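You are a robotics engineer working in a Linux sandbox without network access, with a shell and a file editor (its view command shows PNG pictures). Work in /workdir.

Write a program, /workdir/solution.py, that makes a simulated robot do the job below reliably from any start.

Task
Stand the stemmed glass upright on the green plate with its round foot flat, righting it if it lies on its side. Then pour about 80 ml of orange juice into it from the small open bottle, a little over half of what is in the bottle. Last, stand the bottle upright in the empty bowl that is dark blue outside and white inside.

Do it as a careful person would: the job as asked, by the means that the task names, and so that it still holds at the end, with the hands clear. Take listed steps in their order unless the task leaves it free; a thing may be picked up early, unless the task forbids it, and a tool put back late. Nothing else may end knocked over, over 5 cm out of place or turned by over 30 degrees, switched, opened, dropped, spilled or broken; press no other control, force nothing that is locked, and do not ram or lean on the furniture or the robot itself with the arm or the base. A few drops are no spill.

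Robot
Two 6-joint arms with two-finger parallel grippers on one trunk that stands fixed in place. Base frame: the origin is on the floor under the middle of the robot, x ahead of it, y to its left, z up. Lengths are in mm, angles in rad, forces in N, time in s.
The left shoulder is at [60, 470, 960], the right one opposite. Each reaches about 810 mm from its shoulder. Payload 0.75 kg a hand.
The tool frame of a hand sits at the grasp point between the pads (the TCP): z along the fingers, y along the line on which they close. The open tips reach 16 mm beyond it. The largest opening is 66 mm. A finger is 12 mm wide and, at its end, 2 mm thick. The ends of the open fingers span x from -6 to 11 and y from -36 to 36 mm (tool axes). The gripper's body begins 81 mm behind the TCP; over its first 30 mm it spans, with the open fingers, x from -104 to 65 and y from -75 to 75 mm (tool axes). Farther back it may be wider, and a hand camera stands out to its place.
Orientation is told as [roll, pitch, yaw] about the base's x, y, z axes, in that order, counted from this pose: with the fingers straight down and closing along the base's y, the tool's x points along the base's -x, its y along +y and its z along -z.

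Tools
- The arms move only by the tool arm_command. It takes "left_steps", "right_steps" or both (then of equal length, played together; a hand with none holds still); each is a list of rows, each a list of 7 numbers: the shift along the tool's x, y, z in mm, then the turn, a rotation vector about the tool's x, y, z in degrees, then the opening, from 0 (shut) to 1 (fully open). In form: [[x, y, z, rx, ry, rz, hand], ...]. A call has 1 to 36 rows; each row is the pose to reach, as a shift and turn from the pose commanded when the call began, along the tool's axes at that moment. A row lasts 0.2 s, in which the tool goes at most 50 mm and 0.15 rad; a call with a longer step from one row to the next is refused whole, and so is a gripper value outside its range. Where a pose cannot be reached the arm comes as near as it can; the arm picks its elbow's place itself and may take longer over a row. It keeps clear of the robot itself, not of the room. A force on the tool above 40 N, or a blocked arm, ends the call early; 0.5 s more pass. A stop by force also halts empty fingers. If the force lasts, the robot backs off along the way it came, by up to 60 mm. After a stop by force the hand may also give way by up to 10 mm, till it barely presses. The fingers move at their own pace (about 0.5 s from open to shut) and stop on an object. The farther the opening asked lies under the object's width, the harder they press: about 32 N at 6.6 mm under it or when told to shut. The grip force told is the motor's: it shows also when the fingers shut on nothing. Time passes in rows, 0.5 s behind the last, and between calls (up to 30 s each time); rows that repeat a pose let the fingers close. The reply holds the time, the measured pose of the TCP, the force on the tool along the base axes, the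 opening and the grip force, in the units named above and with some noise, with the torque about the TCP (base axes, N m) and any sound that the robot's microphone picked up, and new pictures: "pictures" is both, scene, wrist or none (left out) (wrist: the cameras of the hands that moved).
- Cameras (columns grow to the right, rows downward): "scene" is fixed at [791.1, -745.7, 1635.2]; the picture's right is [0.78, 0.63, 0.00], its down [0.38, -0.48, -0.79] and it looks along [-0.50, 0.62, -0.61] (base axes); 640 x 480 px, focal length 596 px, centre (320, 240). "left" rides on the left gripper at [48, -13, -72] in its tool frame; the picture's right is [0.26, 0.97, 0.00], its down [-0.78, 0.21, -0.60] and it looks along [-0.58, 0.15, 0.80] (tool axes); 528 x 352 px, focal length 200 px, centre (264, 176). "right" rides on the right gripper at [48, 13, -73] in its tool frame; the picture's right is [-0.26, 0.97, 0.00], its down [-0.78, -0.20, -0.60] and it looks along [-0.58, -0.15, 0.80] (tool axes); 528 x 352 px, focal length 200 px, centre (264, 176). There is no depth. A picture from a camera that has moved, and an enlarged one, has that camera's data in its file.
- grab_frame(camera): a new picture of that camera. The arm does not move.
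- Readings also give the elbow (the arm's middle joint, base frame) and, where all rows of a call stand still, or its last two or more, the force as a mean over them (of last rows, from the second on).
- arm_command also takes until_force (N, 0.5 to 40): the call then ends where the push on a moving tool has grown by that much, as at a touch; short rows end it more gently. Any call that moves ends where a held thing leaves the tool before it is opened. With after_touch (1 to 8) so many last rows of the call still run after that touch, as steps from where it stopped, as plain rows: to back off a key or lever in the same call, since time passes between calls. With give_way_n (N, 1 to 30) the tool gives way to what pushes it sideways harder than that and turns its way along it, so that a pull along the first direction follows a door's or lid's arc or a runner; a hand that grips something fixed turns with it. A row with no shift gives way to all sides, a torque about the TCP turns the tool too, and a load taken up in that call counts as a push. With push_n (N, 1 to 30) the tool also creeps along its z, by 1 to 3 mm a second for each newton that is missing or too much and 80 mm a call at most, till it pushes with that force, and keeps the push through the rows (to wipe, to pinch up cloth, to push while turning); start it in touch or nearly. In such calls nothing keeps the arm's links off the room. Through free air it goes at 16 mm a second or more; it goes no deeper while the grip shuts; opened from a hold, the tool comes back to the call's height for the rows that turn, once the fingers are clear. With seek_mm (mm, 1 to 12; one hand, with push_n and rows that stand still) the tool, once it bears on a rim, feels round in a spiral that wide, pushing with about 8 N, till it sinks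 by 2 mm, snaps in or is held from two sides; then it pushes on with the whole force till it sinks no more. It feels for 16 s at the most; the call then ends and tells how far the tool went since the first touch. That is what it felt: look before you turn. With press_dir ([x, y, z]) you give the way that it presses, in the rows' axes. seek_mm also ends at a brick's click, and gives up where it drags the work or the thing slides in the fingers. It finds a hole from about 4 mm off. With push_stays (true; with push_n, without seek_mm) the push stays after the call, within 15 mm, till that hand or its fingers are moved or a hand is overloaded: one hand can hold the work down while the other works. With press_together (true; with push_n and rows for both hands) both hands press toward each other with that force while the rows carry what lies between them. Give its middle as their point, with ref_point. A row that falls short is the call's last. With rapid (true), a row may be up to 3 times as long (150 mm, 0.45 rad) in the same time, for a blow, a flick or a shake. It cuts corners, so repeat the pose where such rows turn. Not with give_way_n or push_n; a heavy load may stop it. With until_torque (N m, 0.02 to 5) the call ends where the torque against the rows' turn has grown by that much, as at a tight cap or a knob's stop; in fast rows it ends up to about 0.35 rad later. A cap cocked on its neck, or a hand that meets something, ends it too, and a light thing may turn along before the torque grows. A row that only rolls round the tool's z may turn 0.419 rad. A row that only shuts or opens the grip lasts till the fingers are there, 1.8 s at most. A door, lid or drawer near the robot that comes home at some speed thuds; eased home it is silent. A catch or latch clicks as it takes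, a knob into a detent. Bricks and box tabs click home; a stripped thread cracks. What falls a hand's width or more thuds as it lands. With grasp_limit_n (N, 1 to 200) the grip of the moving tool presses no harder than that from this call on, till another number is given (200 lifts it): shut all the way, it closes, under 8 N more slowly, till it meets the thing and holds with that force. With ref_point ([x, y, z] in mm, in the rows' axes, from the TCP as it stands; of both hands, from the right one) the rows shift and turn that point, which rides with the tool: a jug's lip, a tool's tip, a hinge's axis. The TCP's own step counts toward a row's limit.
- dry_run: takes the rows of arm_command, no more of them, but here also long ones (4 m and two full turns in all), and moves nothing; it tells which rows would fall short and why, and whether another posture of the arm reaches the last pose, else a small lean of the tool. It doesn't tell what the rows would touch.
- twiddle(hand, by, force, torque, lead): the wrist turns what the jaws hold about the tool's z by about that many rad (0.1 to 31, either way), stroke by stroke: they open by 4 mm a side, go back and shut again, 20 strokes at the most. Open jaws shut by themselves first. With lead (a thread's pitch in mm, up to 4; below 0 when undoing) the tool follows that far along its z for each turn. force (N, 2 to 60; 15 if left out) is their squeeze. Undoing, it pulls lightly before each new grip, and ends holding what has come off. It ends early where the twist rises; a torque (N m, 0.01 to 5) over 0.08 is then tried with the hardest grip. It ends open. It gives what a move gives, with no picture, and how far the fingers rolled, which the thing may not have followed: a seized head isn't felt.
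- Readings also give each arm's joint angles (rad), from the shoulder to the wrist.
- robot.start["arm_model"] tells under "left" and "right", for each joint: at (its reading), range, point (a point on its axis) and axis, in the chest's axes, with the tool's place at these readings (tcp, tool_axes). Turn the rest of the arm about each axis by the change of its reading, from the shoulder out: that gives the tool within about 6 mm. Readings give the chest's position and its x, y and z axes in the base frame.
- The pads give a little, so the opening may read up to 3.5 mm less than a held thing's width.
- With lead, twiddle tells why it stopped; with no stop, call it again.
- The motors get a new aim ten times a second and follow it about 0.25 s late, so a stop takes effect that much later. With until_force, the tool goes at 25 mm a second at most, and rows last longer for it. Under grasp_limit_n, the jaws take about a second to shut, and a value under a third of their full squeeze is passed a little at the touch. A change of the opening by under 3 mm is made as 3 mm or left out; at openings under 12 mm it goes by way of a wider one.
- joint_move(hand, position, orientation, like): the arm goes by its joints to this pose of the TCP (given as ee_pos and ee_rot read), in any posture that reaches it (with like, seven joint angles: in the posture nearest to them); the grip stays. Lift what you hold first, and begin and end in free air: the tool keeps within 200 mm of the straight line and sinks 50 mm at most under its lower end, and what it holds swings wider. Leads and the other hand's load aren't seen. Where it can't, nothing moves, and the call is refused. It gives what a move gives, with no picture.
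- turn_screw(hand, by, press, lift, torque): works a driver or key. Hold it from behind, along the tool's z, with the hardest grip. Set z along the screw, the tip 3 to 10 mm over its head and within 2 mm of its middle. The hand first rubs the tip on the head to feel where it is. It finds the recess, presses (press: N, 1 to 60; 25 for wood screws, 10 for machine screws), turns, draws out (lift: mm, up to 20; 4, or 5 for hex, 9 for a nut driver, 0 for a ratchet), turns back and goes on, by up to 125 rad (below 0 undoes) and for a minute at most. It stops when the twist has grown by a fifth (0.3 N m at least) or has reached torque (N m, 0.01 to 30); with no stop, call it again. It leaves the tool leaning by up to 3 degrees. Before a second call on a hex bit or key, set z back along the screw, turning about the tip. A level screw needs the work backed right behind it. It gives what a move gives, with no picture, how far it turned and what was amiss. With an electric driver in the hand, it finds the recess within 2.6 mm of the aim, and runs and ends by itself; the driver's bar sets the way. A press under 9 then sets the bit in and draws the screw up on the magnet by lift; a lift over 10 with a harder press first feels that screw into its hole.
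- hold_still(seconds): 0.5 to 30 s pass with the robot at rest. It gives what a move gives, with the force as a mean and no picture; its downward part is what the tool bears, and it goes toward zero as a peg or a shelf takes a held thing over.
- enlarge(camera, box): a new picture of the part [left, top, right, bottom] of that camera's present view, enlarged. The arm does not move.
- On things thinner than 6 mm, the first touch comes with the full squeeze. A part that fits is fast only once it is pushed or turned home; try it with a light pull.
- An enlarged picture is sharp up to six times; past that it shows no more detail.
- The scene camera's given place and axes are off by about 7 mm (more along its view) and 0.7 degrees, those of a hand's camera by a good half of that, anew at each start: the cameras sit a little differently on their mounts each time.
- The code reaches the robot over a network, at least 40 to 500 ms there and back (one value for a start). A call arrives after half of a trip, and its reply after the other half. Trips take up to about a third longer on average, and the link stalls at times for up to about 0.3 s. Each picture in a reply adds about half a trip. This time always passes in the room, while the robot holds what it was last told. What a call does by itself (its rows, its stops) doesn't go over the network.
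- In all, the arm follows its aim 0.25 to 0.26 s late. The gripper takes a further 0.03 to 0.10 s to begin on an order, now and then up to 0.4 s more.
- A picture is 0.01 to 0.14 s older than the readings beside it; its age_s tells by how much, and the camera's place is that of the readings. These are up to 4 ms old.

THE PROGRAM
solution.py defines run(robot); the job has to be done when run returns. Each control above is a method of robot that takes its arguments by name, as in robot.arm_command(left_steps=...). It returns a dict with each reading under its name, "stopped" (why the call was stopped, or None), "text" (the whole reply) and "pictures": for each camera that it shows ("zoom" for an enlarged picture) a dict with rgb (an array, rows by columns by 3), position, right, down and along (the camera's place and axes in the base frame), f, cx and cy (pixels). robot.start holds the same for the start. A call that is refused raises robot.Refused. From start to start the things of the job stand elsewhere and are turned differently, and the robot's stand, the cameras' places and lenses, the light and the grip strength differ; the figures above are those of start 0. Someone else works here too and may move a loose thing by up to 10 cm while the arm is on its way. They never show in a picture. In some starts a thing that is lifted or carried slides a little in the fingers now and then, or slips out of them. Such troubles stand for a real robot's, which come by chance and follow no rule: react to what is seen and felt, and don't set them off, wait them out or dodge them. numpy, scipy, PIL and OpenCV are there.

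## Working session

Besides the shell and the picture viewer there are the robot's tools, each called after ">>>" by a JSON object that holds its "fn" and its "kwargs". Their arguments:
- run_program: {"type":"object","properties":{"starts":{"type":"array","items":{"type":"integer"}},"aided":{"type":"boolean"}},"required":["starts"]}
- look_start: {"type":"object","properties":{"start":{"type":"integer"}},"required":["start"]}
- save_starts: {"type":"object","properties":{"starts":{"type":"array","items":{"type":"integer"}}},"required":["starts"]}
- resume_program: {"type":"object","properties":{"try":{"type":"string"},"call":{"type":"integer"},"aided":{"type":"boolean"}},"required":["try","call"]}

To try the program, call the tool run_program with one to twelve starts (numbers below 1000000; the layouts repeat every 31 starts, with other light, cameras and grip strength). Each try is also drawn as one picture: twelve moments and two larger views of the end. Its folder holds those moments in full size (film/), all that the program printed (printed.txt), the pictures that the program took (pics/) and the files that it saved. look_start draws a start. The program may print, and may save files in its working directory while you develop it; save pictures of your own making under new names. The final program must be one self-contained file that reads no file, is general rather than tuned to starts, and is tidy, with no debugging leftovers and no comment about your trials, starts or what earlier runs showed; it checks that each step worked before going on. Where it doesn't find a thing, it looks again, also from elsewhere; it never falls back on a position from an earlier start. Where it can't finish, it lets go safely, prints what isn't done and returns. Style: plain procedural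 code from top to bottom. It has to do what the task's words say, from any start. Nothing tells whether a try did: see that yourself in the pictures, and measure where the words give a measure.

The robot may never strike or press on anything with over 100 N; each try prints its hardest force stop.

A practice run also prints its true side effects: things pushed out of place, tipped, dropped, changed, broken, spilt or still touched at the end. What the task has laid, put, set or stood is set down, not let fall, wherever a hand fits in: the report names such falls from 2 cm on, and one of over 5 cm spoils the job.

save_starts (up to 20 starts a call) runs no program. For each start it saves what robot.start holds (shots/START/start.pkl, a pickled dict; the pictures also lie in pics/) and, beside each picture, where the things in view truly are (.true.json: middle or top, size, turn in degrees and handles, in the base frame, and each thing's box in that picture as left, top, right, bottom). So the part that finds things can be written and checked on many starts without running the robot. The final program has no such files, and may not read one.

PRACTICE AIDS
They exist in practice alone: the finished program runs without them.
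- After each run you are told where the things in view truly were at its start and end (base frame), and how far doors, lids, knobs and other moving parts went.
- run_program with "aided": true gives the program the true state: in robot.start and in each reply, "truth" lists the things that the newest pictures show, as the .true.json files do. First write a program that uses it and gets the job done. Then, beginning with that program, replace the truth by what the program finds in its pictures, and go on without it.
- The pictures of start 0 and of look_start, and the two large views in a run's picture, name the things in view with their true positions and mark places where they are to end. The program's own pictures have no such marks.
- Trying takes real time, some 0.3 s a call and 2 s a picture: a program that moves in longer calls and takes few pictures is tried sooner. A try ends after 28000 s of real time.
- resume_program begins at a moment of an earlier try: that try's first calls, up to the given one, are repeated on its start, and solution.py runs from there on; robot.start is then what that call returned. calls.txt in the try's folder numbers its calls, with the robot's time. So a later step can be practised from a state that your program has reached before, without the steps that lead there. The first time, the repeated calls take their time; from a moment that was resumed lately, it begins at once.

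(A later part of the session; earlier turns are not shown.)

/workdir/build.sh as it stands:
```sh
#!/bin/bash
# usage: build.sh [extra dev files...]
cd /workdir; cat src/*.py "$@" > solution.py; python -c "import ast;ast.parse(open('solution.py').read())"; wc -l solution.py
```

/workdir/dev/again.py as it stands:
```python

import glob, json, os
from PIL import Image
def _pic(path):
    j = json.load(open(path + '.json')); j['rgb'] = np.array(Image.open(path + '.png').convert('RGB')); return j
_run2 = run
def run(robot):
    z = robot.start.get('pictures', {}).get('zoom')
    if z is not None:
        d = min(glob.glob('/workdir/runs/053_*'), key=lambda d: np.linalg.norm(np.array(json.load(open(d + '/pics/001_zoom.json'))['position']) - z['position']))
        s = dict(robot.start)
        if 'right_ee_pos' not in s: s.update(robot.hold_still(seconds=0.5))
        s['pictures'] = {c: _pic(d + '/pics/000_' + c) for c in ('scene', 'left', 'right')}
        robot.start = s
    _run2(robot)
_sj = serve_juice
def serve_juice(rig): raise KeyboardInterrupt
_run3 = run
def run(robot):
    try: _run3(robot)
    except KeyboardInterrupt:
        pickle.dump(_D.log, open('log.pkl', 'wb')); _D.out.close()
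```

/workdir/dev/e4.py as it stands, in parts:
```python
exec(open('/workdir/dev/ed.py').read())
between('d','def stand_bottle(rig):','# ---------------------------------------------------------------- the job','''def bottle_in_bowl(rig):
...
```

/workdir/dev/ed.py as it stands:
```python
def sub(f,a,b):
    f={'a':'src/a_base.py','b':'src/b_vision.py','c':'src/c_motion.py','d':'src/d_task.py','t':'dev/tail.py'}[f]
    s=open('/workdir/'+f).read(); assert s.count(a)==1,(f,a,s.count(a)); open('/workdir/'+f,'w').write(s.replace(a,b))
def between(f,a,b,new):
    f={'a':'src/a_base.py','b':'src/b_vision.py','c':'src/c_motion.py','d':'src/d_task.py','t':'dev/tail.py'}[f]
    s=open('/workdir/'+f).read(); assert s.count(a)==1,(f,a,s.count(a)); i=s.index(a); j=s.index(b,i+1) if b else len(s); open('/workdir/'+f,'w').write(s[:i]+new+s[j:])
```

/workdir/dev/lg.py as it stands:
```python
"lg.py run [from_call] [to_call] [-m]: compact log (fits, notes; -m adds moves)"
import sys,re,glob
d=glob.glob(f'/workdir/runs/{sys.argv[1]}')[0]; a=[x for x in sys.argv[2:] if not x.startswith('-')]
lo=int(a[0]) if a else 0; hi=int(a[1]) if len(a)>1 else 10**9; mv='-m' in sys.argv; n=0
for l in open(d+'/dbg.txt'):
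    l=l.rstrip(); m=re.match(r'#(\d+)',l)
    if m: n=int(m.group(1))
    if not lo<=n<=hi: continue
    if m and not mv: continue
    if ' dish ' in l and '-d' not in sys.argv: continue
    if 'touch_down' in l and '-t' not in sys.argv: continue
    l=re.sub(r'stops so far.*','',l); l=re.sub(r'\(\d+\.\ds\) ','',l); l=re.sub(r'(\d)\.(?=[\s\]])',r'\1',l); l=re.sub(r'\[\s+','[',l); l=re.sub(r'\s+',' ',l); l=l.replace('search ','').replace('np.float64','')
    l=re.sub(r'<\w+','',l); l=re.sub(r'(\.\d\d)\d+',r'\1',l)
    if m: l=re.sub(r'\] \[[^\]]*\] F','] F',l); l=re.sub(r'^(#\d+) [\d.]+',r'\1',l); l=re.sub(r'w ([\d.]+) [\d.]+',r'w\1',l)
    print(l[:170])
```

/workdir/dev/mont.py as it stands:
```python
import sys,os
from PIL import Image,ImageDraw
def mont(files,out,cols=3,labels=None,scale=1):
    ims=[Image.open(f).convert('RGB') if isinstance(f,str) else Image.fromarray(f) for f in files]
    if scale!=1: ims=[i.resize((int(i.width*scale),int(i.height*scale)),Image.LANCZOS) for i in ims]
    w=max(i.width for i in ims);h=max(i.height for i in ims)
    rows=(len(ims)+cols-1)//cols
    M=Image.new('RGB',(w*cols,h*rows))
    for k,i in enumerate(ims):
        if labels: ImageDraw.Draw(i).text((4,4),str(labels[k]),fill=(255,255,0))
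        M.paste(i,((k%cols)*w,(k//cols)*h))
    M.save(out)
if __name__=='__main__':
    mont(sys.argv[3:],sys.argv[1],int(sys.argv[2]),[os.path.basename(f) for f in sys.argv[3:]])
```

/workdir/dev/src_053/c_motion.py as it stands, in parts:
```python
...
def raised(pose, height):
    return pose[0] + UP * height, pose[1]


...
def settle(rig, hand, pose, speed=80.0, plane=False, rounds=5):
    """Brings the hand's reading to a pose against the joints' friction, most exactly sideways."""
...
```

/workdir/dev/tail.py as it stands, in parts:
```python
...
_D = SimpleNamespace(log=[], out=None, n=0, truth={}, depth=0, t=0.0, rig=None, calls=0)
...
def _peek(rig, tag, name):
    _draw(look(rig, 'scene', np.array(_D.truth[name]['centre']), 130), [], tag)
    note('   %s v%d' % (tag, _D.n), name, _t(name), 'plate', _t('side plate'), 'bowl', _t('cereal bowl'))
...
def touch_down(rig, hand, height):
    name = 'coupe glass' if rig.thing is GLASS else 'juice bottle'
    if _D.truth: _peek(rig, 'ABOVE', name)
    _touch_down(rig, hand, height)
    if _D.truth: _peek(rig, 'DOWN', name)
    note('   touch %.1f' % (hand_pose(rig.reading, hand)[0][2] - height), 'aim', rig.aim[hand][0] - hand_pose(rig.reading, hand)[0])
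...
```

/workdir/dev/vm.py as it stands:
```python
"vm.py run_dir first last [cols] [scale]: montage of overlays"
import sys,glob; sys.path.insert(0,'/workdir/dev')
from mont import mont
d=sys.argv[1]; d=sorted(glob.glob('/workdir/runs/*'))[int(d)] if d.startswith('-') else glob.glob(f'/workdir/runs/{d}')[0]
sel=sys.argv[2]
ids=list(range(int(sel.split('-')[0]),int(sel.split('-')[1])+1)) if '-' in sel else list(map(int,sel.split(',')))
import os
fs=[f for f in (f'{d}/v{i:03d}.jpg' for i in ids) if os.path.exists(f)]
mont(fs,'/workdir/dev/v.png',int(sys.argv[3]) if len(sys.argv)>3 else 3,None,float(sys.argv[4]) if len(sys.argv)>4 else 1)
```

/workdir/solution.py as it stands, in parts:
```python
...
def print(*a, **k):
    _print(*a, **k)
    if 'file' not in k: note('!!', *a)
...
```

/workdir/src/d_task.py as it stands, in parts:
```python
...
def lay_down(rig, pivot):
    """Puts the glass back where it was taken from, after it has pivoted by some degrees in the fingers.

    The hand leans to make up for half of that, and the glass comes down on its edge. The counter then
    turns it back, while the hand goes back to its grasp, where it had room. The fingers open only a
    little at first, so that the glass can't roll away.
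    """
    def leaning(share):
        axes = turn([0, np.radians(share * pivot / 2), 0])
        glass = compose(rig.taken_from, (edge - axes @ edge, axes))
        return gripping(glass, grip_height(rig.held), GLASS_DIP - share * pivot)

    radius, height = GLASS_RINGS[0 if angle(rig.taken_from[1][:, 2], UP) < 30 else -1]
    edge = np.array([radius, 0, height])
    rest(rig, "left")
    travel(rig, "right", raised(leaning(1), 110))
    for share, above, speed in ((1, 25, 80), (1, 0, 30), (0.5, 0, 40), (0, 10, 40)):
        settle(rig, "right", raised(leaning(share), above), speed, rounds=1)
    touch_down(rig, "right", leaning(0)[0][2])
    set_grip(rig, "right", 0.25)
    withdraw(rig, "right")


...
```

```bash
cd /workdir; for r in 058 059 060 061; do echo == $r; grep -E "stand_glass.* search|ABOVE|DOWN|SHUT|OPEN|touch [-0-9]|!!|pick_glass.* search" runs/${r}_*/dbg.txt | sed -e 's/bowl \[.*//' -e 's/  */ /g' -e 's/\.0//g' | cut -c1-140; done
```

```text
== 058
 v2 seek_glass<pick_glass search glass [ 419.5 -471.1 948.3] tilt 84.3 az 92 yaw 89.1 level 0 m 0.43 (2.1s) off [ -0. -12. 8.]
 v3 pick_glass<stand_glass search glass [ 425.3 -458. 941.3] tilt 85.5 az 90 yaw 51.4 level 72 m 0.41 (1s) off [ 9. 1. -1.]
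 v4 take<pick_glass search glass [ 421.4 -456.2 942.3] tilt 85.6 az 90 yaw 51.7 level 72 m 0.41 (0.5s) off [4. 3. 0.]
 v5 take<pick_glass search glass [ 421. -456.8 937.6] tilt 83.5 az 91 yaw 41.1 level 72 m 0.35 (0.4s) off [ 3. 2. -2.]
 OPEN v6 coupe glass [417, -382, 948] tilt 84 plate [458, -194, 910] tilt 0 
 SHUT v7 coupe glass [419, -382, 947] tilt 84 plate [458, -194, 910] tilt 0 
 v9 stand_glass search glass [ 437.5 -208.9 992. ] tilt 63.1 az 34 yaw 23.8 level 72 m 08 (2.7s) off [ 7. 9. -0.]
!! While standing the glass on the plate: the glass is not where it was.
 v12 stand_glass search glass [ 439.9 -205.5 1003.2] tilt 62.4 az 36 yaw 35.3 level 72 m 0.18 (3.1s) off [ 9. 13. -1.]
 ABOVE v13 coupe glass [420, -384, 948] tilt 85 plate [471, -191, 910] tilt 0 
!! While standing the glass on the plate: the glass has slipped out.
 v16 glass_on_plate<stand_glass search glass [ 468.2 -192.8 896.1] tilt 2.9 az 135 yaw 90 level 72 m -0.13 (0.5s) off [ 40. 195. 26.]
 v17 seek_glass<pick_glass search glass [ 432.6 -461.7 942.6] tilt 86.3 az 89 yaw 0 level 0 m 0.33 (2s) off [9. 0. 1.]
 v18 pick_glass<stand_glass search glass [ 432.5 -460.9 940.3] tilt 85 az 90 yaw 84.1 level 72 m 0.43 (0.9s) off [ 7. 1. -0.]
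 v19 take<pick_glass search glass [ 430. -459.7 941.7] tilt 85.7 az 90 yaw 82 level 72 m 0.44 (0.5s) off [5. 2. 0.]
 v20 take<pick_glass search glass [ 429.2 -460. 936.6] tilt 83.6 az 91 yaw 83.6 level 72 m 0.35 (0.6s) off [ 3. 2. -2.]
 OPEN v21 coupe glass [425, -385, 947] tilt 85 plate [471, -191, 910] tilt 0 
 SHUT v22 coupe glass [426, -385, 947] tilt 84 plate [471, -191, 910] tilt 0 
 v24 stand_glass search glass [ 468.3 -187.6 964.1] tilt 12.7 az 43 yaw 35 level 72 m 0.23 (3s) off [-0. 10. 0.]
 ABOVE v31 coupe glass [477, -187, 994] tilt 5 plate [471, -191, 910] tilt 0 
 DOWN v32 coupe glass [478, -188, 986] tilt 5 plate [471, -191, 910] tilt 0 
 touch 0.4 aim [-0.2 -0.2 -1.2]
 v34 glass_on_plate<stand_glass search glass [ 473. -183.4 906.4] tilt 0.4 az 62 yaw 90 level 72 m 0.33 (0.5s) off [0. 8. 0.]
== 059
 v2 seek_glass<pick_glass search glass [ 461.2 -391.4 937.7] tilt 83.8 az 92 yaw 89.4 level 0 m 0.40 (2.1s) off [-8. 17. -2.]
 v3 pick_glass<stand_glass search glass [ 479. -404.7 940.1] tilt 83.6 az 96 yaw 49 level 72 m 0.29 (1s) off [5. 3. 1.]
 v4 take<pick_glass search glass [ 476.7 -405.8 938.6] tilt 83.5 az 96 yaw 47.3 level 72 m 0.38 (0.5s) off [ 2. 2. -1.]
 v5 take<pick_glass search glass [ 475. -405.9 940.2] tilt 84.2 az 96 yaw 50.4 level 72 m 0.36 (0.5s) off [-0. 2. 0.]
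 OPEN v6 coupe glass [467, -332, 948] tilt 84 plate [496, -109, 910] tilt 0 
 SHUT v7 coupe glass [467, -332, 948] tilt 85 plate [496, -109, 910] tilt 0 
 v9 stand_glass search glass [ 452.7 -161. 982.4] tilt 51.9 az 30 yaw 46.9 level 72 m 0.17 (2.8s) off [ -2. -16. -3.]
 ABOVE v10 coupe glass [466, -329, 955] tilt 92 plate [496, -109, 910] tilt 0 
 DOWN v11 coupe glass [472, -330, 947] tilt 84 plate [496, -109, 910] tilt 0 
 touch -2.2 aim [-2.3 1.4 -4.4]
 OPEN v12 coupe glass [472, -330, 947] tilt 84 plate [496, -109, 910] tilt 0 
 SHUT v13 coupe glass [472, -330, 947] tilt 85 plate [496, -109, 910] tilt 0 
!! While standing the glass on the plate: the glass has pivoted too far in the fingers.
 v16 glass_on_plate<stand_glass search glass [ 481.5 -119.1 917.3] tilt 0.5 az 176 yaw 0 level 72 m -0.13 (0.6s) off [ 9. 211. 47.]
 v17 seek_glass<pick_glass search glass [ 465.2 -389.9 936.2] tilt 83.9 az 91 yaw 89.6 level 0 m 0.40 (2s) off [-8. 17. -3.]
 v18 pick_glass<stand_glass search glass [ 483. -404.2 943.2] tilt 84.4 az 95 yaw 45.7 level 72 m 0.27 (1s) off [4. 2. 4.]
 v19 take<pick_glass search glass [ 480.6 -404. 939.1] tilt 84.4 az 95 yaw 44.2 level 72 m 0.40 (0.5s) off [ 2. 2. -0.]
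 v20 take<pick_glass search glass [ 479.1 -403.8 939.3] tilt 84.6 az 95 yaw 41.4 level 72 m 0.36 (0.5s) off [ 0. 3. -0.]
 OPEN v21 coupe glass [472, -330, 947] tilt 85 plate [496, -109, 910] tilt 0 
 SHUT v22 coupe glass [472, -330, 947] tilt 85 plate [496, -109, 910] tilt 0 
 v24 stand_glass search glass [ 475.2 -136.5 962.7] tilt 7.6 az -3 yaw 39.7 level 72 m 0.31 (2.8s) off [-10. -13. 2.]
 ABOVE v31 coupe glass [495, -109, 990] tilt 0 plate [496, -109, 910] tilt 0 
 DOWN v32 coupe glass [496, -109, 983] tilt 0 plate [496, -109, 910] tilt 0 
 touch 2.1 aim [-1. 0.7 1.5]
 v34 glass_on_plate<stand_glass search glass [ 487.5 -123. 906.2] tilt 0.4 az 5 yaw 0 level 72 m 0.47 (0.4s) off [ -8. -14. 0.]
== 060
 v2 seek_glass<pick_glass search glass [ 415.5 -452.4 935.8] tilt 83.3 az 90 yaw 89.6 level 0 m 0.36 (1.8s) off [-2. 6. -3.]
 v3 pick_glass<stand_glass search glass [ 416.5 -466.5 942.3] tilt 85.8 az 90 yaw 29.4 level 72 m 0.37 (0.9s) off [-1. -8. -0.]
 v4 take<pick_glass search glass [ 419. -464.9 940.9] tilt 85 az 91 yaw 34.1 level 72 m 0.38 (0.5s) off [ 1. -6. -0.]
 v5 take<pick_glass search glass [ 420.5 -463.5 938.1] tilt 84.6 az 92 yaw 36.1 level 72 m 0.26 (0.5s) off [ 1. -5. -3.]
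 OPEN v6 coupe glass [417, -382, 948] tilt 84 plate [410, -180, 910] tilt 0 
 SHUT v7 coupe glass [417, -382, 948] tilt 84 plate [410, -180, 910] tilt 0 
 v9 stand_glass search glass [ 386.6 -208.2 1008.5] tilt 56.8 az 37 yaw 39.2 level 72 m 0.14 (2.5s) off [ 9. 1. -1.]
 ABOVE v10 coupe glass [417, -382, 950] tilt 87 plate [410, -180, 910] tilt 0 
 DOWN v11 coupe glass [423, -383, 948] tilt 84 plate [410, -180, 910] tilt 0 
 touch 4.5 aim [ -4.6 1.7 -11.3]
 OPEN v12 coupe glass [423, -383, 948] tilt 84 plate [410, -180, 910] tilt 0 
 SHUT v13 coupe glass [424, -383, 948] tilt 84 plate [410, -180, 910] tilt 0 
!! While standing the glass on the plate: the glass has pivoted too far in the fingers.
 v16 glass_on_plate<stand_glass search glass [ 417.7 -181.9 911.5] tilt 1.1 az -158 yaw 0 level 72 m -0.13 (0.5s) off [-14. 201. 40.]
 v17 seek_glass<pick_glass search glass [ 427.1 -454.5 937. ] tilt 83.2 az 89 yaw 89.9 level 0 m 0.38 (1.8s) off [-2. 5. -2.]
 v18 pick_glass<stand_glass search glass [ 428. -467.5 942.7] tilt 86 az 89 yaw 88 level 72 m 0.29 (0.8s) off [-1. -8. 0.]
 v19 take<pick_glass search glass [ 430. -465.9 940.8] tilt 85.1 az 90 yaw 88.7 level 72 m 0.30 (0.5s) off [ 0. -6. -1.]
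 v20 take<pick_glass search glass [ 431.3 -464.4 938.5] tilt 84.7 az 90 yaw 85.5 level 72 m 0.29 (0.4s) off [ 1. -5. -2.]
 OPEN v21 coupe glass [430, -383, 948] tilt 84 plate [410, -180, 910] tilt 0 
 SHUT v22 coupe glass [430, -382, 947] tilt 84 plate [410, -180, 910] tilt 0 
 v24 stand_glass search glass [ 418.5 -178.2 985.5] tilt 10.3 az 36 yaw 39.5 level 72 m 0.20 (2.8s) off [7. 5. 2.]
 ABOVE v31 coupe glass [413, -178, 993] tilt 4 plate [410, -180, 910] tilt 0 
 DOWN v32 coupe glass [413, -177, 985] tilt 3 plate [410, -180, 910] tilt 0 
 touch 2.1 aim [-1.4 0.8 -2.5]
 v34 glass_on_plate<stand_glass search glass [ 413.4 -178. 907.3] tilt 0.4 az 53 yaw 0.2 level 72 m 0.40 (0.4s) off [7. 4. 1.]
== 061
 v2 seek_glass<pick_glass search glass [ 545.5 -439.6 942.2] tilt 80.7 az 89 yaw 8.9 level 0 m 0.45 (1.9s) off [13. -1. 3.]
 v3 pick_glass<stand_glass search glass [ 536.6 -442. 943.3] tilt 84.1 az 87 yaw 13 level 72 m 0.51 (0.9s) off [ 6. -3. -1.]
 v4 take<pick_glass search glass [ 535.8 -439.7 944.7] tilt 83.5 az 88 yaw 9.8 level 72 m 0.44 (0.5s) off [ 4. -0. 1.]
 v5 take<pick_glass search glass [ 536.6 -439.8 940. ] tilt 80.9 az 90 yaw 7.4 level 72 m 0.39 (0.5s) off [ 3. -1. 0.]
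 OPEN v6 coupe glass [534, -363, 952] tilt 81 plate [505, -264, 910] tilt 0 
 SHUT v7 coupe glass [536, -363, 951] tilt 81 plate [505, -264, 910] tilt 0 
 v9 stand_glass search glass [ 495.7 -289.8 996.9] tilt 44.5 az 26 yaw 23.1 level 72 m 0.19 (2.9s) off [7. 0. 1.]
 ABOVE v10 coupe glass [536, -352, 956] tilt 88 plate [506, -264, 910] tilt 0 
 DOWN v11 coupe glass [540, -353, 951] tilt 81 plate [506, -264, 910] tilt 0 
 touch -1.2 aim [-1.5 0.9 -3.9]
 OPEN v12 coupe glass [540, -353, 951] tilt 81 plate [506, -264, 910] tilt 0 
 SHUT v13 coupe glass [539, -353, 951] tilt 81 plate [506, -264, 910] tilt 0 
!! While standing the glass on the plate: the glass has pivoted too far in the fingers.
 v16 glass_on_plate<stand_glass search glass [ 522.5 -255.1 919.2] tilt 1 az -77 yaw 0 level 72 m -06 (0.5s) off [-0. 97. 44.]
 v17 seek_glass<pick_glass search glass [ 536.2 -429.4 941.8] tilt 80.7 az 91 yaw 9.1 level 0 m 0.49 (1.9s) off [12. -0. 2.]
 v18 pick_glass<stand_glass search glass [ 527.9 -432. 943.1] tilt 84 az 89 yaw 59.2 level 72 m 0.45 (0.9s) off [ 6. -2. -1.]
 v19 take<pick_glass search glass [ 527.7 -430.8 941.6] tilt 81.6 az 91 yaw 66.5 level 72 m 0.47 (0.5s) off [ 4. -2. 1.]
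 v20 take<pick_glass search glass [ 527.9 -429.5 939.4] tilt 81.3 az 92 yaw 68.1 level 72 m 0.43 (0.5s) off [ 3. -0. -1.]
 OPEN v21 coupe glass [523, -353, 952] tilt 81 plate [506, -264, 910] tilt 0 
 SHUT v22 coupe glass [525, -353, 951] tilt 81 plate [506, -264, 910] tilt 0 
 v24 stand_glass search glass [ 521.9 -278.2 973.6] tilt 14.9 az 24 yaw 24.4 level 72 m 0.23 (2.7s) off [11. -0. 1.]
 ABOVE v31 coupe glass [516, -264, 992] tilt 8 plate [506, -264, 910] tilt 0 
 DOWN v32 coupe glass [517, -265, 988] tilt 7 plate [506, -264, 910] tilt 0 
 touch 3.2 aim [0.4 0.3 1.2]
 v34 glass_on_plate<stand_glass search glass [ 519.8 -272.1 907.1] tilt 0.1 az 75 yaw 90 level 72 m 0.37 (0.5s) off [13. -2. 1.]
```

```bash
cd /workdir; python dev/lg.py 058_start241228 14 58 -m -t -d | cut -c1-160; python dev/vm.py 058_start241228 9,12,13 3 1
```

```text
#14 set_grip r at [420.4 -392.4 944.7] err [-1.3 0.8 -1.2] F [-5 0 3] w5.9 q4,5 -0.19 1.26
 SHUT v7 coupe glass [419.0, -382.0, 947.0] tilt 84 plate [458.0, -194.0, 910.0] tilt 0 bowl [485.0, 73.0, 934.0] tilt 0
#16 lift r at [423.6 -392.1 1068.3] err [1.9 1.1 -17.6] F [0 0 -10] w8.4 q4,5 -0.18 1.71
#17 move_joints l at [342.6 -12.8 1134.8] err [0.3 2.6 -10.2] F [-12 20 -12] w66.0 q4,5 -0.00 1.26
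 v8 stand_glass dish plate [461.7 -184.2 889.1] tilt 1.8 az -101 yaw 90.0 level 0.0 m 0.00 off [4 10 -11]
#20 stand_glass r at [460 -186.3 1076.7] err [-1.7 -2.1 -9.3] F [-14 -11 -9] w8.4 q4,5 0.00 1.35
#21 move_joints r at [463.8 -182.1 1033.9] err [2.1 2.1 -22.1] F [13 10 -4] w8.4 q4,5 -0.00 -0.27
 v9 stand_glass glass [437.5 -208.9 992 ] tilt 63.1 az 34 yaw 23.8 level 72.0 m 0.08 off [7 9 -0]
!! While standing the glass on the plate: the glass is not where it was.
#25 withdraw l at [342.8 -15 1142.9] err [0.5 0.4 -10.1] F [-11 19 -15] w66.0 q4,5 -0.00 1.29
#26 move_joints l at [231.8 295.8 1167.5] err [1.8 -4.2 -2.5] F [5 -7 9] w66.0 q4,5 -0.00 1.42
#27 glide_in_reach r at [463.3 -180.5 1122.7] err [1.6 3.7 -27.3] F [2 2 -11] w8.4 q4,5 -0.04 0.05
#28 move_joints r at [233.7 -258 1163.2] err [3.7 2 -6.8] F [6 6 5] w8.4 q4,5 0.04 -0.20
 v10 seek_dish dish plate [453.1 -205.7 902.5] tilt 1.7 az -2 yaw 90.0 level 0.0 m 0.00 off [-5 -12 2]
#30 move_joints l at [323.8 20.7 1182.1] err [1.5 1.7 -7.9] F [-12 21 -17] w66.0 q4,5 0.00 1.50
 v11 stand_glass dish plate [464 -180.6 887.9] tilt 1.8 az -100 yaw 90.0 level 0.0 m 0.00 off [6 13 -12]
#33 move_joints r at [459.5 -181.1 1045.5] err [-4.5 -0.5 -10.5] F [-10 -7 -0] w8.4 q4,5 -0.01 -0.27
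 v12 stand_glass glass [439.9 -205.5 1003.2] tilt 62.4 az 36 yaw 35.3 level 72.0 m 0.18 off [9 13 -1]
#36 move_joints l at [231.7 297.2 1167.2] err [1.7 -2.8 -2.8] F [4 -7 11] w66.0 q4,5 0.00 1.43
REFUSED joint_move it found no way there; nothing moved
#37 move_joints r at [462.1 -181.1 1046.7] err [-1.9 -0.5 -9.3] F [-4 -4 0] w8.4 q4,5 -0.01 -0.27
#38 move_joints r at [421.7 -356.5 1075.1] err [1.2 1.4 -19.5] F [2 2 -10] w8.4 q4,5 0.00 1.24
#39 move_joints r at [419 -358.6 1088.1] err [-1.5 -0.7 -6.5] F [-14 -0 -10] w8.4 q4,5 0.37 1.59
#40 settle r at [421.7 -359 1014.8] err [-0.3 -1.8 -1.2] F [2 0 5] w8.4 q4,5 0.38 1.35
#41 settle r at [421.5 -361.9 989.8] err [0.7 -5.8 4 ] F [2 -6 14] w8.4 q4,5 0.39 1.26
#42 settle r at [416.9 -373.3 962.1] err [-2.8 -1.3 -4.3] F [-14 -4 -3] w8.4 q4,5 0.13 1.25
#43 settle r at [421.2 -391.6 953.8] err [-2 -0.6 -4 ] F [-8 -3 -2] w8.4 q4,5 -0.15 1.28
 ABOVE v13 coupe glass [420.0, -384.0, 948.0] tilt 85 plate [471.0, -191.0, 910.0] tilt 0 bowl [485.0, 73.0, 934.0] tilt 0
#45 touch_down r at [421.8 -392.1 953.3] err [-1.4 -1.1 -1.5] F [-6 -2 4] w8.4 q4,5 -0.15 1.28
#46 touch_down r at [423.2 -392.2 952.9] err [0 -1.2 1.1] F [1 0 9] w8.4 q4,5 -0.16 1.27
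#47 touch_down r at [425.1 -391.8 952.5] err [1.9 -0.8 3.7] F [4 2 14] w8.4 q4,5 -0.16 1.26
#48 touch_down r at [426.4 -391.9 951.9] err [3.2 -0.9 6.1] F [4 0 15] w8.4 q4,5 -0.16 1.25
#49 touch_down r at [427.1 -391.8 950.2] err [3.9 -0.8 7.4] F [6 1 17] w8.4 q4,5 -0.16 1.24
#50 touch_down r at [425.9 -391.8 945.8] err [2.7 -0.8 6 ] F [3 -1 17] w6.1 q4,5 -0.16 1.23
#51 touch_down r at [426 -392 944.2] err [2.8 -1 7.4] F [4 0 20] w5.8 q4,5 -0.16 1.22
#52 touch_down r at [425.8 -391.8 939.8] err [2.6 -0.8 6 ] F [4 1 17] w5.0 q4,5 -0.16 1.21
#53 touch_down r at [425.7 -391.9 937.3] err [2.5 -0.9 6.5] F [2 0 15] w4.7 q4,5 -0.16 1.21
#54 touch_down r at [425.6 -391.6 933.4] err [2.4 -0.6 5.6] F [1 -1 15] w3.8 q4,5 -0.16 1.20
#55 touch_down r at [425.6 -391.5 930.6] err [2.4 -0.5 5.8] F [3 1 16] w3.1 q4,5 -0.16 1.19
#56 touch_down r at [425.4 -391.3 927.4] err [2.2 -0.3 5.6] F [2 -0 16] w2.5 q4,5 -0.16 1.18
#57 touch_down r at [425.3 -391.4 924.7] err [2.1 -0.4 5.9] F [2 0 16] w1.9 q4,5 -0.17 1.17
!! While standing the glass on the plate: the glass has slipped out.
```

View /workdir/dev/v.png

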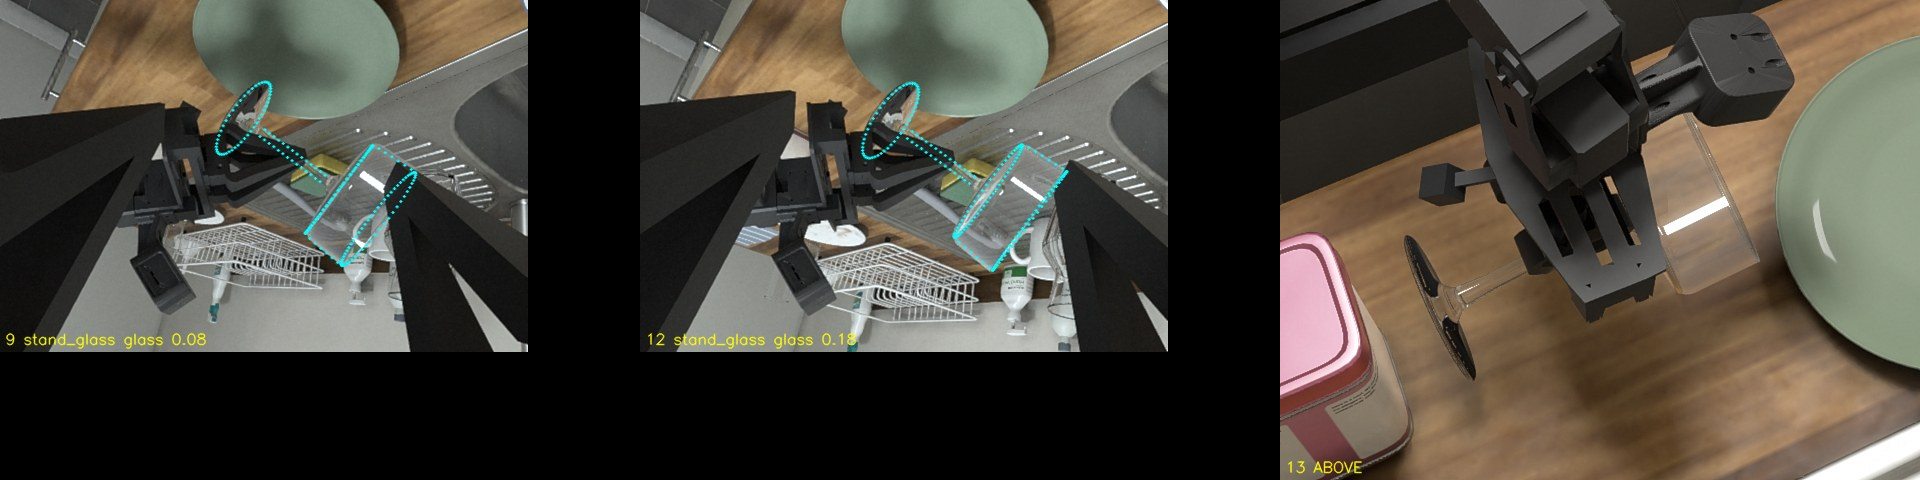

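```bash
cd /workdir; python - <<'E'
exec(open('/workdir/dev/ed.py').read())
sub('d','''    for share, above, speed in ((1, 25, 80), (1, 0, 30), (0.5, 0, 40), (0, 10, 40)):
        settle(rig, "right", raised(leaning(share), above), speed, rounds=1)
    touch_down(rig, "right", leaning(0)[0][2])
''','''    for share, above, speed in ((1, 25, 80), (1, 5, 30), (0.5, 5, 40), (0, 10, 40), (0, -5, 20)):
        settle(rig, "right", raised(leaning(share), above), speed, rounds=1)
''')
E
cat >> dev/again.py <<'E'
_ld = lay_down
def lay_down(rig, pivot):
    _ld(rig, pivot)
    if _D.truth: _peek(rig, 'AFTER', 'coupe glass')
    raise KeyboardInterrupt
E
./build.sh dev/tail.py dev/again.py; python -c "import solution"
```

```text
1555 solution.py
```

>>> {"fn": "resume_program", "kwargs": {"try": "053_start241228", "call": 1, "aided": true}}

```text
start 241228: the program ran to its end; ended at 144 s after 64 calls; force stops 0; side effects: none; picture: runs/062_start241228/film.png
truly, at the start (base frame, mm): coupe glass middle [417.0, -382.0, 948.0], turned -160.0 degrees; side plate middle [458.0, -194.0, 910.0], turned 26.0 degrees; juice bottle middle [349.0, 239.0, 964.0], turned 51.0 degrees; cereal bowl middle [485.0, 73.0, 934.0], turned -64.0 degrees; lid middle [430.0, -530.0, 1007.0], turned -90.0 degrees; tea tin middle [430.0, -530.0, 956.0], turned -90.0 degrees; bottle cap middle [520.0, 240.0, 908.0], turned -90.0 degrees; tea towel middle [433.0, 770.0, 903.0], its own corners [[319.0, 603.0, 901.0], [324.0, 605.0, 903.0], [323.0, 612.0, 904.0], [323.0, 616.0, 906.0]], 27% lying open; slice of bread middle [666.0, 507.0, 926.0]; slice of bread middle [664.0, 510.0, 913.0]; bread plate middle [665.0, 510.0, 910.0], turned -90.0 degrees
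truly, at the end (base frame, mm): coupe glass middle [439.0, -379.0, 948.0], turned -58.0 degrees; side plate middle [464.0, -193.0, 910.0], turned 18.0 degrees; juice bottle middle [349.0, 239.0, 964.0], turned 51.0 degrees; cereal bowl middle [485.0, 73.0, 934.0], turned -64.0 degrees; lid middle [430.0, -530.0, 1007.0], turned -90.0 degrees; tea tin middle [430.0, -530.0, 956.0], turned -90.0 degrees; bottle cap middle [520.0, 240.0, 908.0], turned -90.0 degrees
truly, parts that move: pause button slides from 3 (shut) to 0 (open) mm: -0 at the start, -0 to -0 on the way, -0 at the end; spray head slides from 0 (shut) to 150 (open) mm: -0 at the start, -0 to -0 on the way, -0 at the end; tap spout turns from -29 (shut) to 75 (open) degrees: -29.3 at the start, -29.3 to -29.3 on the way, -29.3 at the end; spray rocker turns from 12 (shut) to 0 (open) degrees: 0 at the start, 0 to 0 on the way, 0 at the end
While standing the glass on the plate: the glass is not where it was.
While standing the glass on the plate: the glass is not where it was.
```

>>> {"fn": "resume_program", "kwargs": {"try": "053_start918720", "call": 1, "aided": true}}

```text
start 918720: the program ran to its end; ended at 81 s after 40 calls; force stops 0; side effects: none; picture: runs/063_start918720/film.png
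truly, at the start (base frame, mm): coupe glass middle [486.0, -342.0, 957.0], turned -58.0 degrees; side plate middle [501.0, -182.0, 910.0], turned 48.0 degrees; juice bottle middle [379.0, 214.0, 964.0], turned -155.0 degrees; cereal bowl middle [515.0, 110.0, 934.0], turned -90.0 degrees; lid middle [480.0, -480.0, 1007.0], turned -90.0 degrees; tea tin middle [480.0, -480.0, 956.0], turned -90.0 degrees; bottle cap middle [570.0, 290.0, 908.0], turned -90.0 degrees
truly, at the end (base frame, mm): coupe glass middle [486.0, -344.0, 957.0], turned -57.0 degrees; side plate middle [501.0, -182.0, 910.0], turned 48.0 degrees; juice bottle middle [379.0, 214.0, 964.0], turned -155.0 degrees; cereal bowl middle [515.0, 110.0, 934.0], turned -90.0 degrees; lid middle [480.0, -480.0, 1007.0], turned -90.0 degrees; tea tin middle [480.0, -480.0, 956.0], turned -90.0 degrees; bottle cap middle [570.0, 290.0, 908.0], turned -90.0 degrees
truly, parts that move: spray rocker turns from 12 (shut) to 0 (open) degrees: 0 at the start, 0 to 0 on the way, 0 at the end; spray head slides from 0 (shut) to 150 (open) mm: -0 at the start, -0 to -0 on the way, -0 at the end
```

```bash
cd /workdir; for r in 062 063; do echo == $r; python dev/lg.py "${r}_*" 14 70 -m -t | sed -e 's/bowl \[.*//' -e 's/q4,5.*//' | cut -c1-130; done
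```

```text
== 062
#14 set_grip r at [420.1 -392.2 945 ] err [-1.2 0.1 -1 ] F [2 1 8] w5.8 
 SHUT v7 coupe glass [419.0, -382.0, 947.0] tilt 84 plate [458.0, -194.0, 910.0] tilt 0 
#16 lift r at [423.3 -391.7 1068.7] err [2 0.6 -17.3] F [-0 0 -10] w6.8 
#17 move_joints l at [342.8 -12.8 1135.5] err [0.5 2.6 -9.5] F [-12 20 -14] w66.0 
#20 stand_glass r at [460.9 -186.5 1077.2] err [-1.7 -2.3 -8.8] F [-14 -10 -8] w6.8 
#21 move_joints r at [464.5 -181.6 1034.2] err [1.9 2.6 -21.8] F [13 11 -5] w7.0 
 v9 stand_glass glass [440.2 -209.3 994.4] tilt 58.1 az 34 yaw 36.4 level 72.0 m 0.07 off [8 9 -1]
!! While standing the glass on the plate: the glass is not where it was.
#25 withdraw l at [342.6 -15.3 1143.3] err [0.3 0.1 -9.7] F [-12 21 -15] w66.0 
#26 move_joints l at [232.3 296.8 1167.5] err [2.3 -3.2 -2.5] F [5 -8 9] w66.0 
#27 glide_in_reach r at [464.2 -180.5 1122.8] err [1.6 3.7 -27.2] F [2 2 -11] w7.0 
#28 move_joints r at [233.8 -258.3 1163.2] err [3.8 1.7 -6.8] F [6 6 5] w7.0 
#30 move_joints l at [323.7 20.1 1182.3] err [1.3 1.1 -7.7] F [-12 21 -18] w66.0 
#33 move_joints r at [459.2 -181 1044.7] err [-4.9 -0.2 -11.3] F [-10 -8 -0] w6.8 
 v12 stand_glass glass [442.8 -212.3 1004.8] tilt 60.0 az 36 yaw 46.6 level 72.0 m 0.12 off [14 7 -5]
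!! While standing the glass on the plate: the glass is not where it was.
#37 withdraw l at [323.1 19.2 1191.2] err [0.7 0.2 -7.7] F [-13 20 -20] w66.0 
#38 move_joints l at [231.6 297.9 1167 ] err [1.6 -2.1 -3 ] F [4 -7 11] w66.0 
#39 glide_in_reach r at [467 -177.1 1122.6] err [2.9 3.7 -27.4] F [0 2 -11] w6.8 
#40 move_joints r at [233.1 -257.9 1163.4] err [3.1 2.1 -6.6] F [6 7 6] w6.8 
#42 move_joints l at [408.9 31.6 1134.8] err [-1.7 1 -10.2] F [-19 17 -13] w66.0 
#45 move_joints r at [452.6 -183.7 1045 ] err [-4.8 -0.6 -11 ] F [-10 -8 -1] w6.8 
 v15 stand_glass glass [425.6 -210 1006.8] tilt 57.3 az 37 yaw 33.2 level 72.0 m 0.15 off [1 11 -1]
#48 move_joints l at [232.6 297.8 1167.3] err [2.6 -2.2 -2.7] F [8 -4 10] w66.0 
REFUSED joint_move it found no way there; nothing moved
#49 move_joints r at [455.8 -183.7 1046.8] err [-1.6 -0.6 -9.2] F [-5 -5 0] w6.8 
#50 move_joints r at [421.6 -359.7 1073.4] err [1.8 1.6 -18.8] F [1 2 -10] w6.8 
#51 move_joints r at [418.1 -361.9 1085.2] err [-1.7 -0.6 -7 ] F [-15 -1 -10] w6.8 
#52 settle r at [420.5 -360.4 1013.1] err [-0.9 0.4 -1 ] F [1 2 6] w6.8 
#53 settle r at [420.1 -363.7 988.1] err [-0.6 -2 -0.1] F [1 -1 7] w6.8 
#54 settle r at [419.5 -378.5 967.5] err [-1 -1.5 -2.5] F [-6 -3 2] w6.6 
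#55 settle r at [420.9 -390.8 955.2] err [-0.2 -0.2 -1.3] F [-0 -0 2] w6.2 
#56 settle r at [422.9 -392.1 946.3] err [2.6 -0.2 6 ] F [8 2 17] w6.1 
 OPEN v16 coupe glass [422.0, -379.0, 948.0] tilt 84 plate [464.0, -193.0, 910.0] tilt 0 
#58 set_grip r at [420.7 -392.8 940.2] err [0.4 -0.9 -0.1] F [2 0 6] w16.2 
 SHUT v17 coupe glass [425.0, -379.0, 947.0] tilt 84 plate [464.0, -193.0, 910.0] tilt 0 
#60 withdraw r at [417.6 -393.4 945.3] err [-2.7 -1.5 -10.9] F [-5 -2 -6] w65.9 
#61 glide_in_reach r at [420.8 -373.6 1080.5] err [1.3 -0.6 -12.2] F [-5 -4 -9] w65.9 
#62 move_joints r at [231.3 -257.9 1165.5] err [1.3 2.1 -4.5] F [5 7 7] w65.9 
 AFTER v18 coupe glass [439.0, -379.0, 948.0] tilt 84 plate [464.0, -193.0, 910.0] tilt 0 
== 063
#14 set_grip r at [487.4 -354.3 949.2] err [-0.5 -0.6 -3.6] F [6 1 7] w5.3 
 SHUT v7 coupe glass [487.0, -342.0, 957.0] tilt 76 plate [501.0, -182.0, 910.0] tilt 0 
#16 lift r at [488.4 -354 1080.7] err [0.5 -0.3 -12.1] F [-18 -6 -14] w7.4 
#17 move_joints l at [365.9 5.1 1136.1] err [0.1 2.7 -8.9] F [-12 19 -12] w65.9 
#20 stand_glass r at [508.5 -181.1 1076.2] err [0.8 -2 -9.8] F [-6 -4 -3] w7.4 
#21 move_joints r at [510.9 -177.2 1030.5] err [3.2 1.9 -25.5] F [16 10 -4] w7.4 
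 v9 stand_glass glass [476.9 -211.4 1000.8] tilt 58.2 az 32 yaw 34.4 level 72.0 m 0.20 off [7 2 0]
#24 move_joints l at [232.2 296 1167 ] err [2.2 -4 -3 ] F [6 -8 9] w65.9 
REFUSED joint_move it found no way there; nothing moved
#25 move_joints r at [509.7 -178.1 1031.1] err [2 1 -24.9] F [11 8 -5] w7.4 
#26 move_joints r at [490.5 -327.8 1075.3] err [2.6 1.5 -25.8] F [0 1 -11] w7.4 
#27 move_joints r at [486.4 -330.1 1092.4] err [-1.5 -0.8 -8.7] F [-20 -2 -14] w7.4 
#28 settle r at [489.3 -329.1 1015.7] err [-0.1 -0.6 -9.2] F [11 1 6] w7.4 
#29 settle r at [487.7 -329.6 997.9] err [-0.2 -0.9 -7.4] F [6 0 3] w7.4 
#30 settle r at [485.8 -346.3 978.8] err [-2 -2.8 -5.6] F [-17 -5 -5] w7.3 
#31 settle r at [487.1 -351.4 962.9] err [-2.3 0.2 -2.3] F [-13 -4 -1] w6.4 
#32 settle r at [490.4 -354.4 950.4] err [0.7 0.2 3.4] F [-5 -2 8] w6.2 
 OPEN v10 coupe glass [490.0, -340.0, 951.0] tilt 81 plate [500.0, -186.0, 922.0] tilt 14 
#34 set_grip r at [490.3 -354.7 950.3] err [0.6 -0.1 3.3] F [7 2 3] w16.2 
 SHUT v11 coupe glass [486.0, -344.0, 957.0] tilt 76 plate [501.0, -182.0, 910.0] tilt 0 
#36 withdraw r at [486.8 -355 957.7] err [-2.9 -0.4 -8.6] F [-16 -3 -4] w65.8 
#37 glide_in_reach r at [488.4 -352.5 1098 ] err [-0.8 -1.7 -6.2] F [-22 -7 -15] w65.8 
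#38 move_joints r at [232 -258 1166.3] err [2 2 -3.7] F [6 8 8] w65.8 
 AFTER v12 coupe glass [486.0, -344.0, 957.0] tilt 76 plate [501.0, -182.0, 910.0] tilt 0 
```

```bash
cd /workdir; ./build.sh; python -m pyflakes solution.py 2>/dev/null; cp solution.py dev/final_064.py; cp -r src dev/src_064; diff dev/final_053.py solution.py; python - <<'E'
import glob,random,re
used={int(re.search(r'start(\d+)',d).group(1)) for d in glob.glob('/workdir/runs/*start*')}|set(range(39))|{46,509,1234,4321,500001,500102,612345,700007,812003,900010}
random.seed(9)
rs=[r for r in range(31) if r!=15]; random.shuffle(rs)
out=[]
for r in rs[:24]:
    while True:
        s=31*random.randrange(100,32000)+r
        if s not in used: break
    out.append(s)
print(out[:12],[s%31 for s in out[:12]]); print(out[12:],[s%31 for s in out[12:]])
E
```

```text
1386 solution.py
1058,1059c1058,1059
< def stand_glass(rig):
<     """Takes the glass by its stem, rights it and stands it in the middle of the plate.
---
> def lay_down(rig, pivot):
>     """Puts the glass back where it was taken from, after it has pivoted by some degrees in the fingers.
1061,1062c1061,1063
<     A glass that has pivoted far in the fingers is laid down again: the hand makes up for half of
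<     that, the counter for the rest.
---
>     The hand leans to make up for half of that, and the glass comes down on its edge. The counter then
>     turns it back, while the hand goes back to its grasp, where it had room. The fingers open only a
>     little at first, so that the glass can't roll away.
1063a1065,1081
>     def leaning(share):
>         axes = turn([0, np.radians(share * pivot / 2), 0])
>         glass = compose(rig.taken_from, (edge - axes @ edge, axes))
>         return gripping(glass, grip_height(rig.held), GLASS_DIP - share * pivot)
> 
>     radius, height = GLASS_RINGS[0 if angle(rig.taken_from[1][:, 2], UP) < 30 else -1]
>     edge = np.array([radius, 0, height])
>     rest(rig, "left")
>     travel(rig, "right", raised(leaning(1), 110))
>     for share, above, speed in ((1, 25, 80), (1, 5, 30), (0.5, 5, 40), (0, 10, 40), (0, -5, 20)):
>         settle(rig, "right", raised(leaning(share), above), speed, rounds=1)
>     set_grip(rig, "right", 0.25)
>     withdraw(rig, "right")
> 
> 
> def stand_glass(rig):
>     """Takes the glass by its stem, rights it and stands it in the middle of the plate."""
1083,1084c1101
<         rig.held = inverse(gripping(UNMOVED, grip_height(rig.held), (dip + GLASS_DIP) / 2))
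<         put_back(rig)
---
>         lay_down(rig, GLASS_DIP - dip)
1127c1144,1147
<     """Notes, by the right hand's camera, how the bottle has slid or pivoted between its pads. Gives whether it has."""
---
>     """Notes, by the right hand's camera, how the bottle has slid or pivoted between its pads. Gives whether it has.
> 
>     The farther a fit lies from the pose that the bottle had, the better it has to match.
>     """
1129,1133c1149,1156
<     hand = hand_pose(rig.reading, "right")
<     guesses = [(pose, rig.level) for pose in pivoted(rig, range(-24, 25, 6))]
<     bottle, _, match = search_bottle(picture, guesses, offsets_within(18, 2)[:, [0, 2, 1]] @ hand[1].T, 2, BETWEEN_PADS)
<     held = between_pads(compose(inverse(hand), bottle))
<     if match < 0.7 or np.linalg.norm(mouth_of(held) - mouth_of(rig.held)) < 8:
---
>     hand, fits = hand_pose(rig.reading, "right"), []
>     for angles, within in (([0], 4), (range(-24, 25, 6), 18)):
>         guesses = [(pose, rig.level) for pose in pivoted(rig, angles)]
>         bottle, _, match = search_bottle(picture, guesses, offsets_within(within, 2)[:, [0, 2, 1]] @ hand[1].T, 2, BETWEEN_PADS)
>         held = between_pads(compose(inverse(hand), bottle))
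>         fits.append((held, match, np.linalg.norm(mouth_of(held) - mouth_of(rig.held))))
>     held, match, moved = max(fits, key=lambda fit: fit[1] - fit[2] / 200)
>     if match < 0.7 or moved < 8:
[805179, 761014, 904390, 106386, 936593, 298889, 211319, 687986, 230928, 740278, 808610, 431533] [16, 26, 27, 25, 21, 18, 23, 3, 9, 29, 6, 13]
[906726, 92222, 787884, 274052, 928885, 216311, 405885, 288733, 350162, 825416, 46965, 205738] [7, 28, 19, 12, 1, 24, 2, 30, 17, 10, 0, 22]
```

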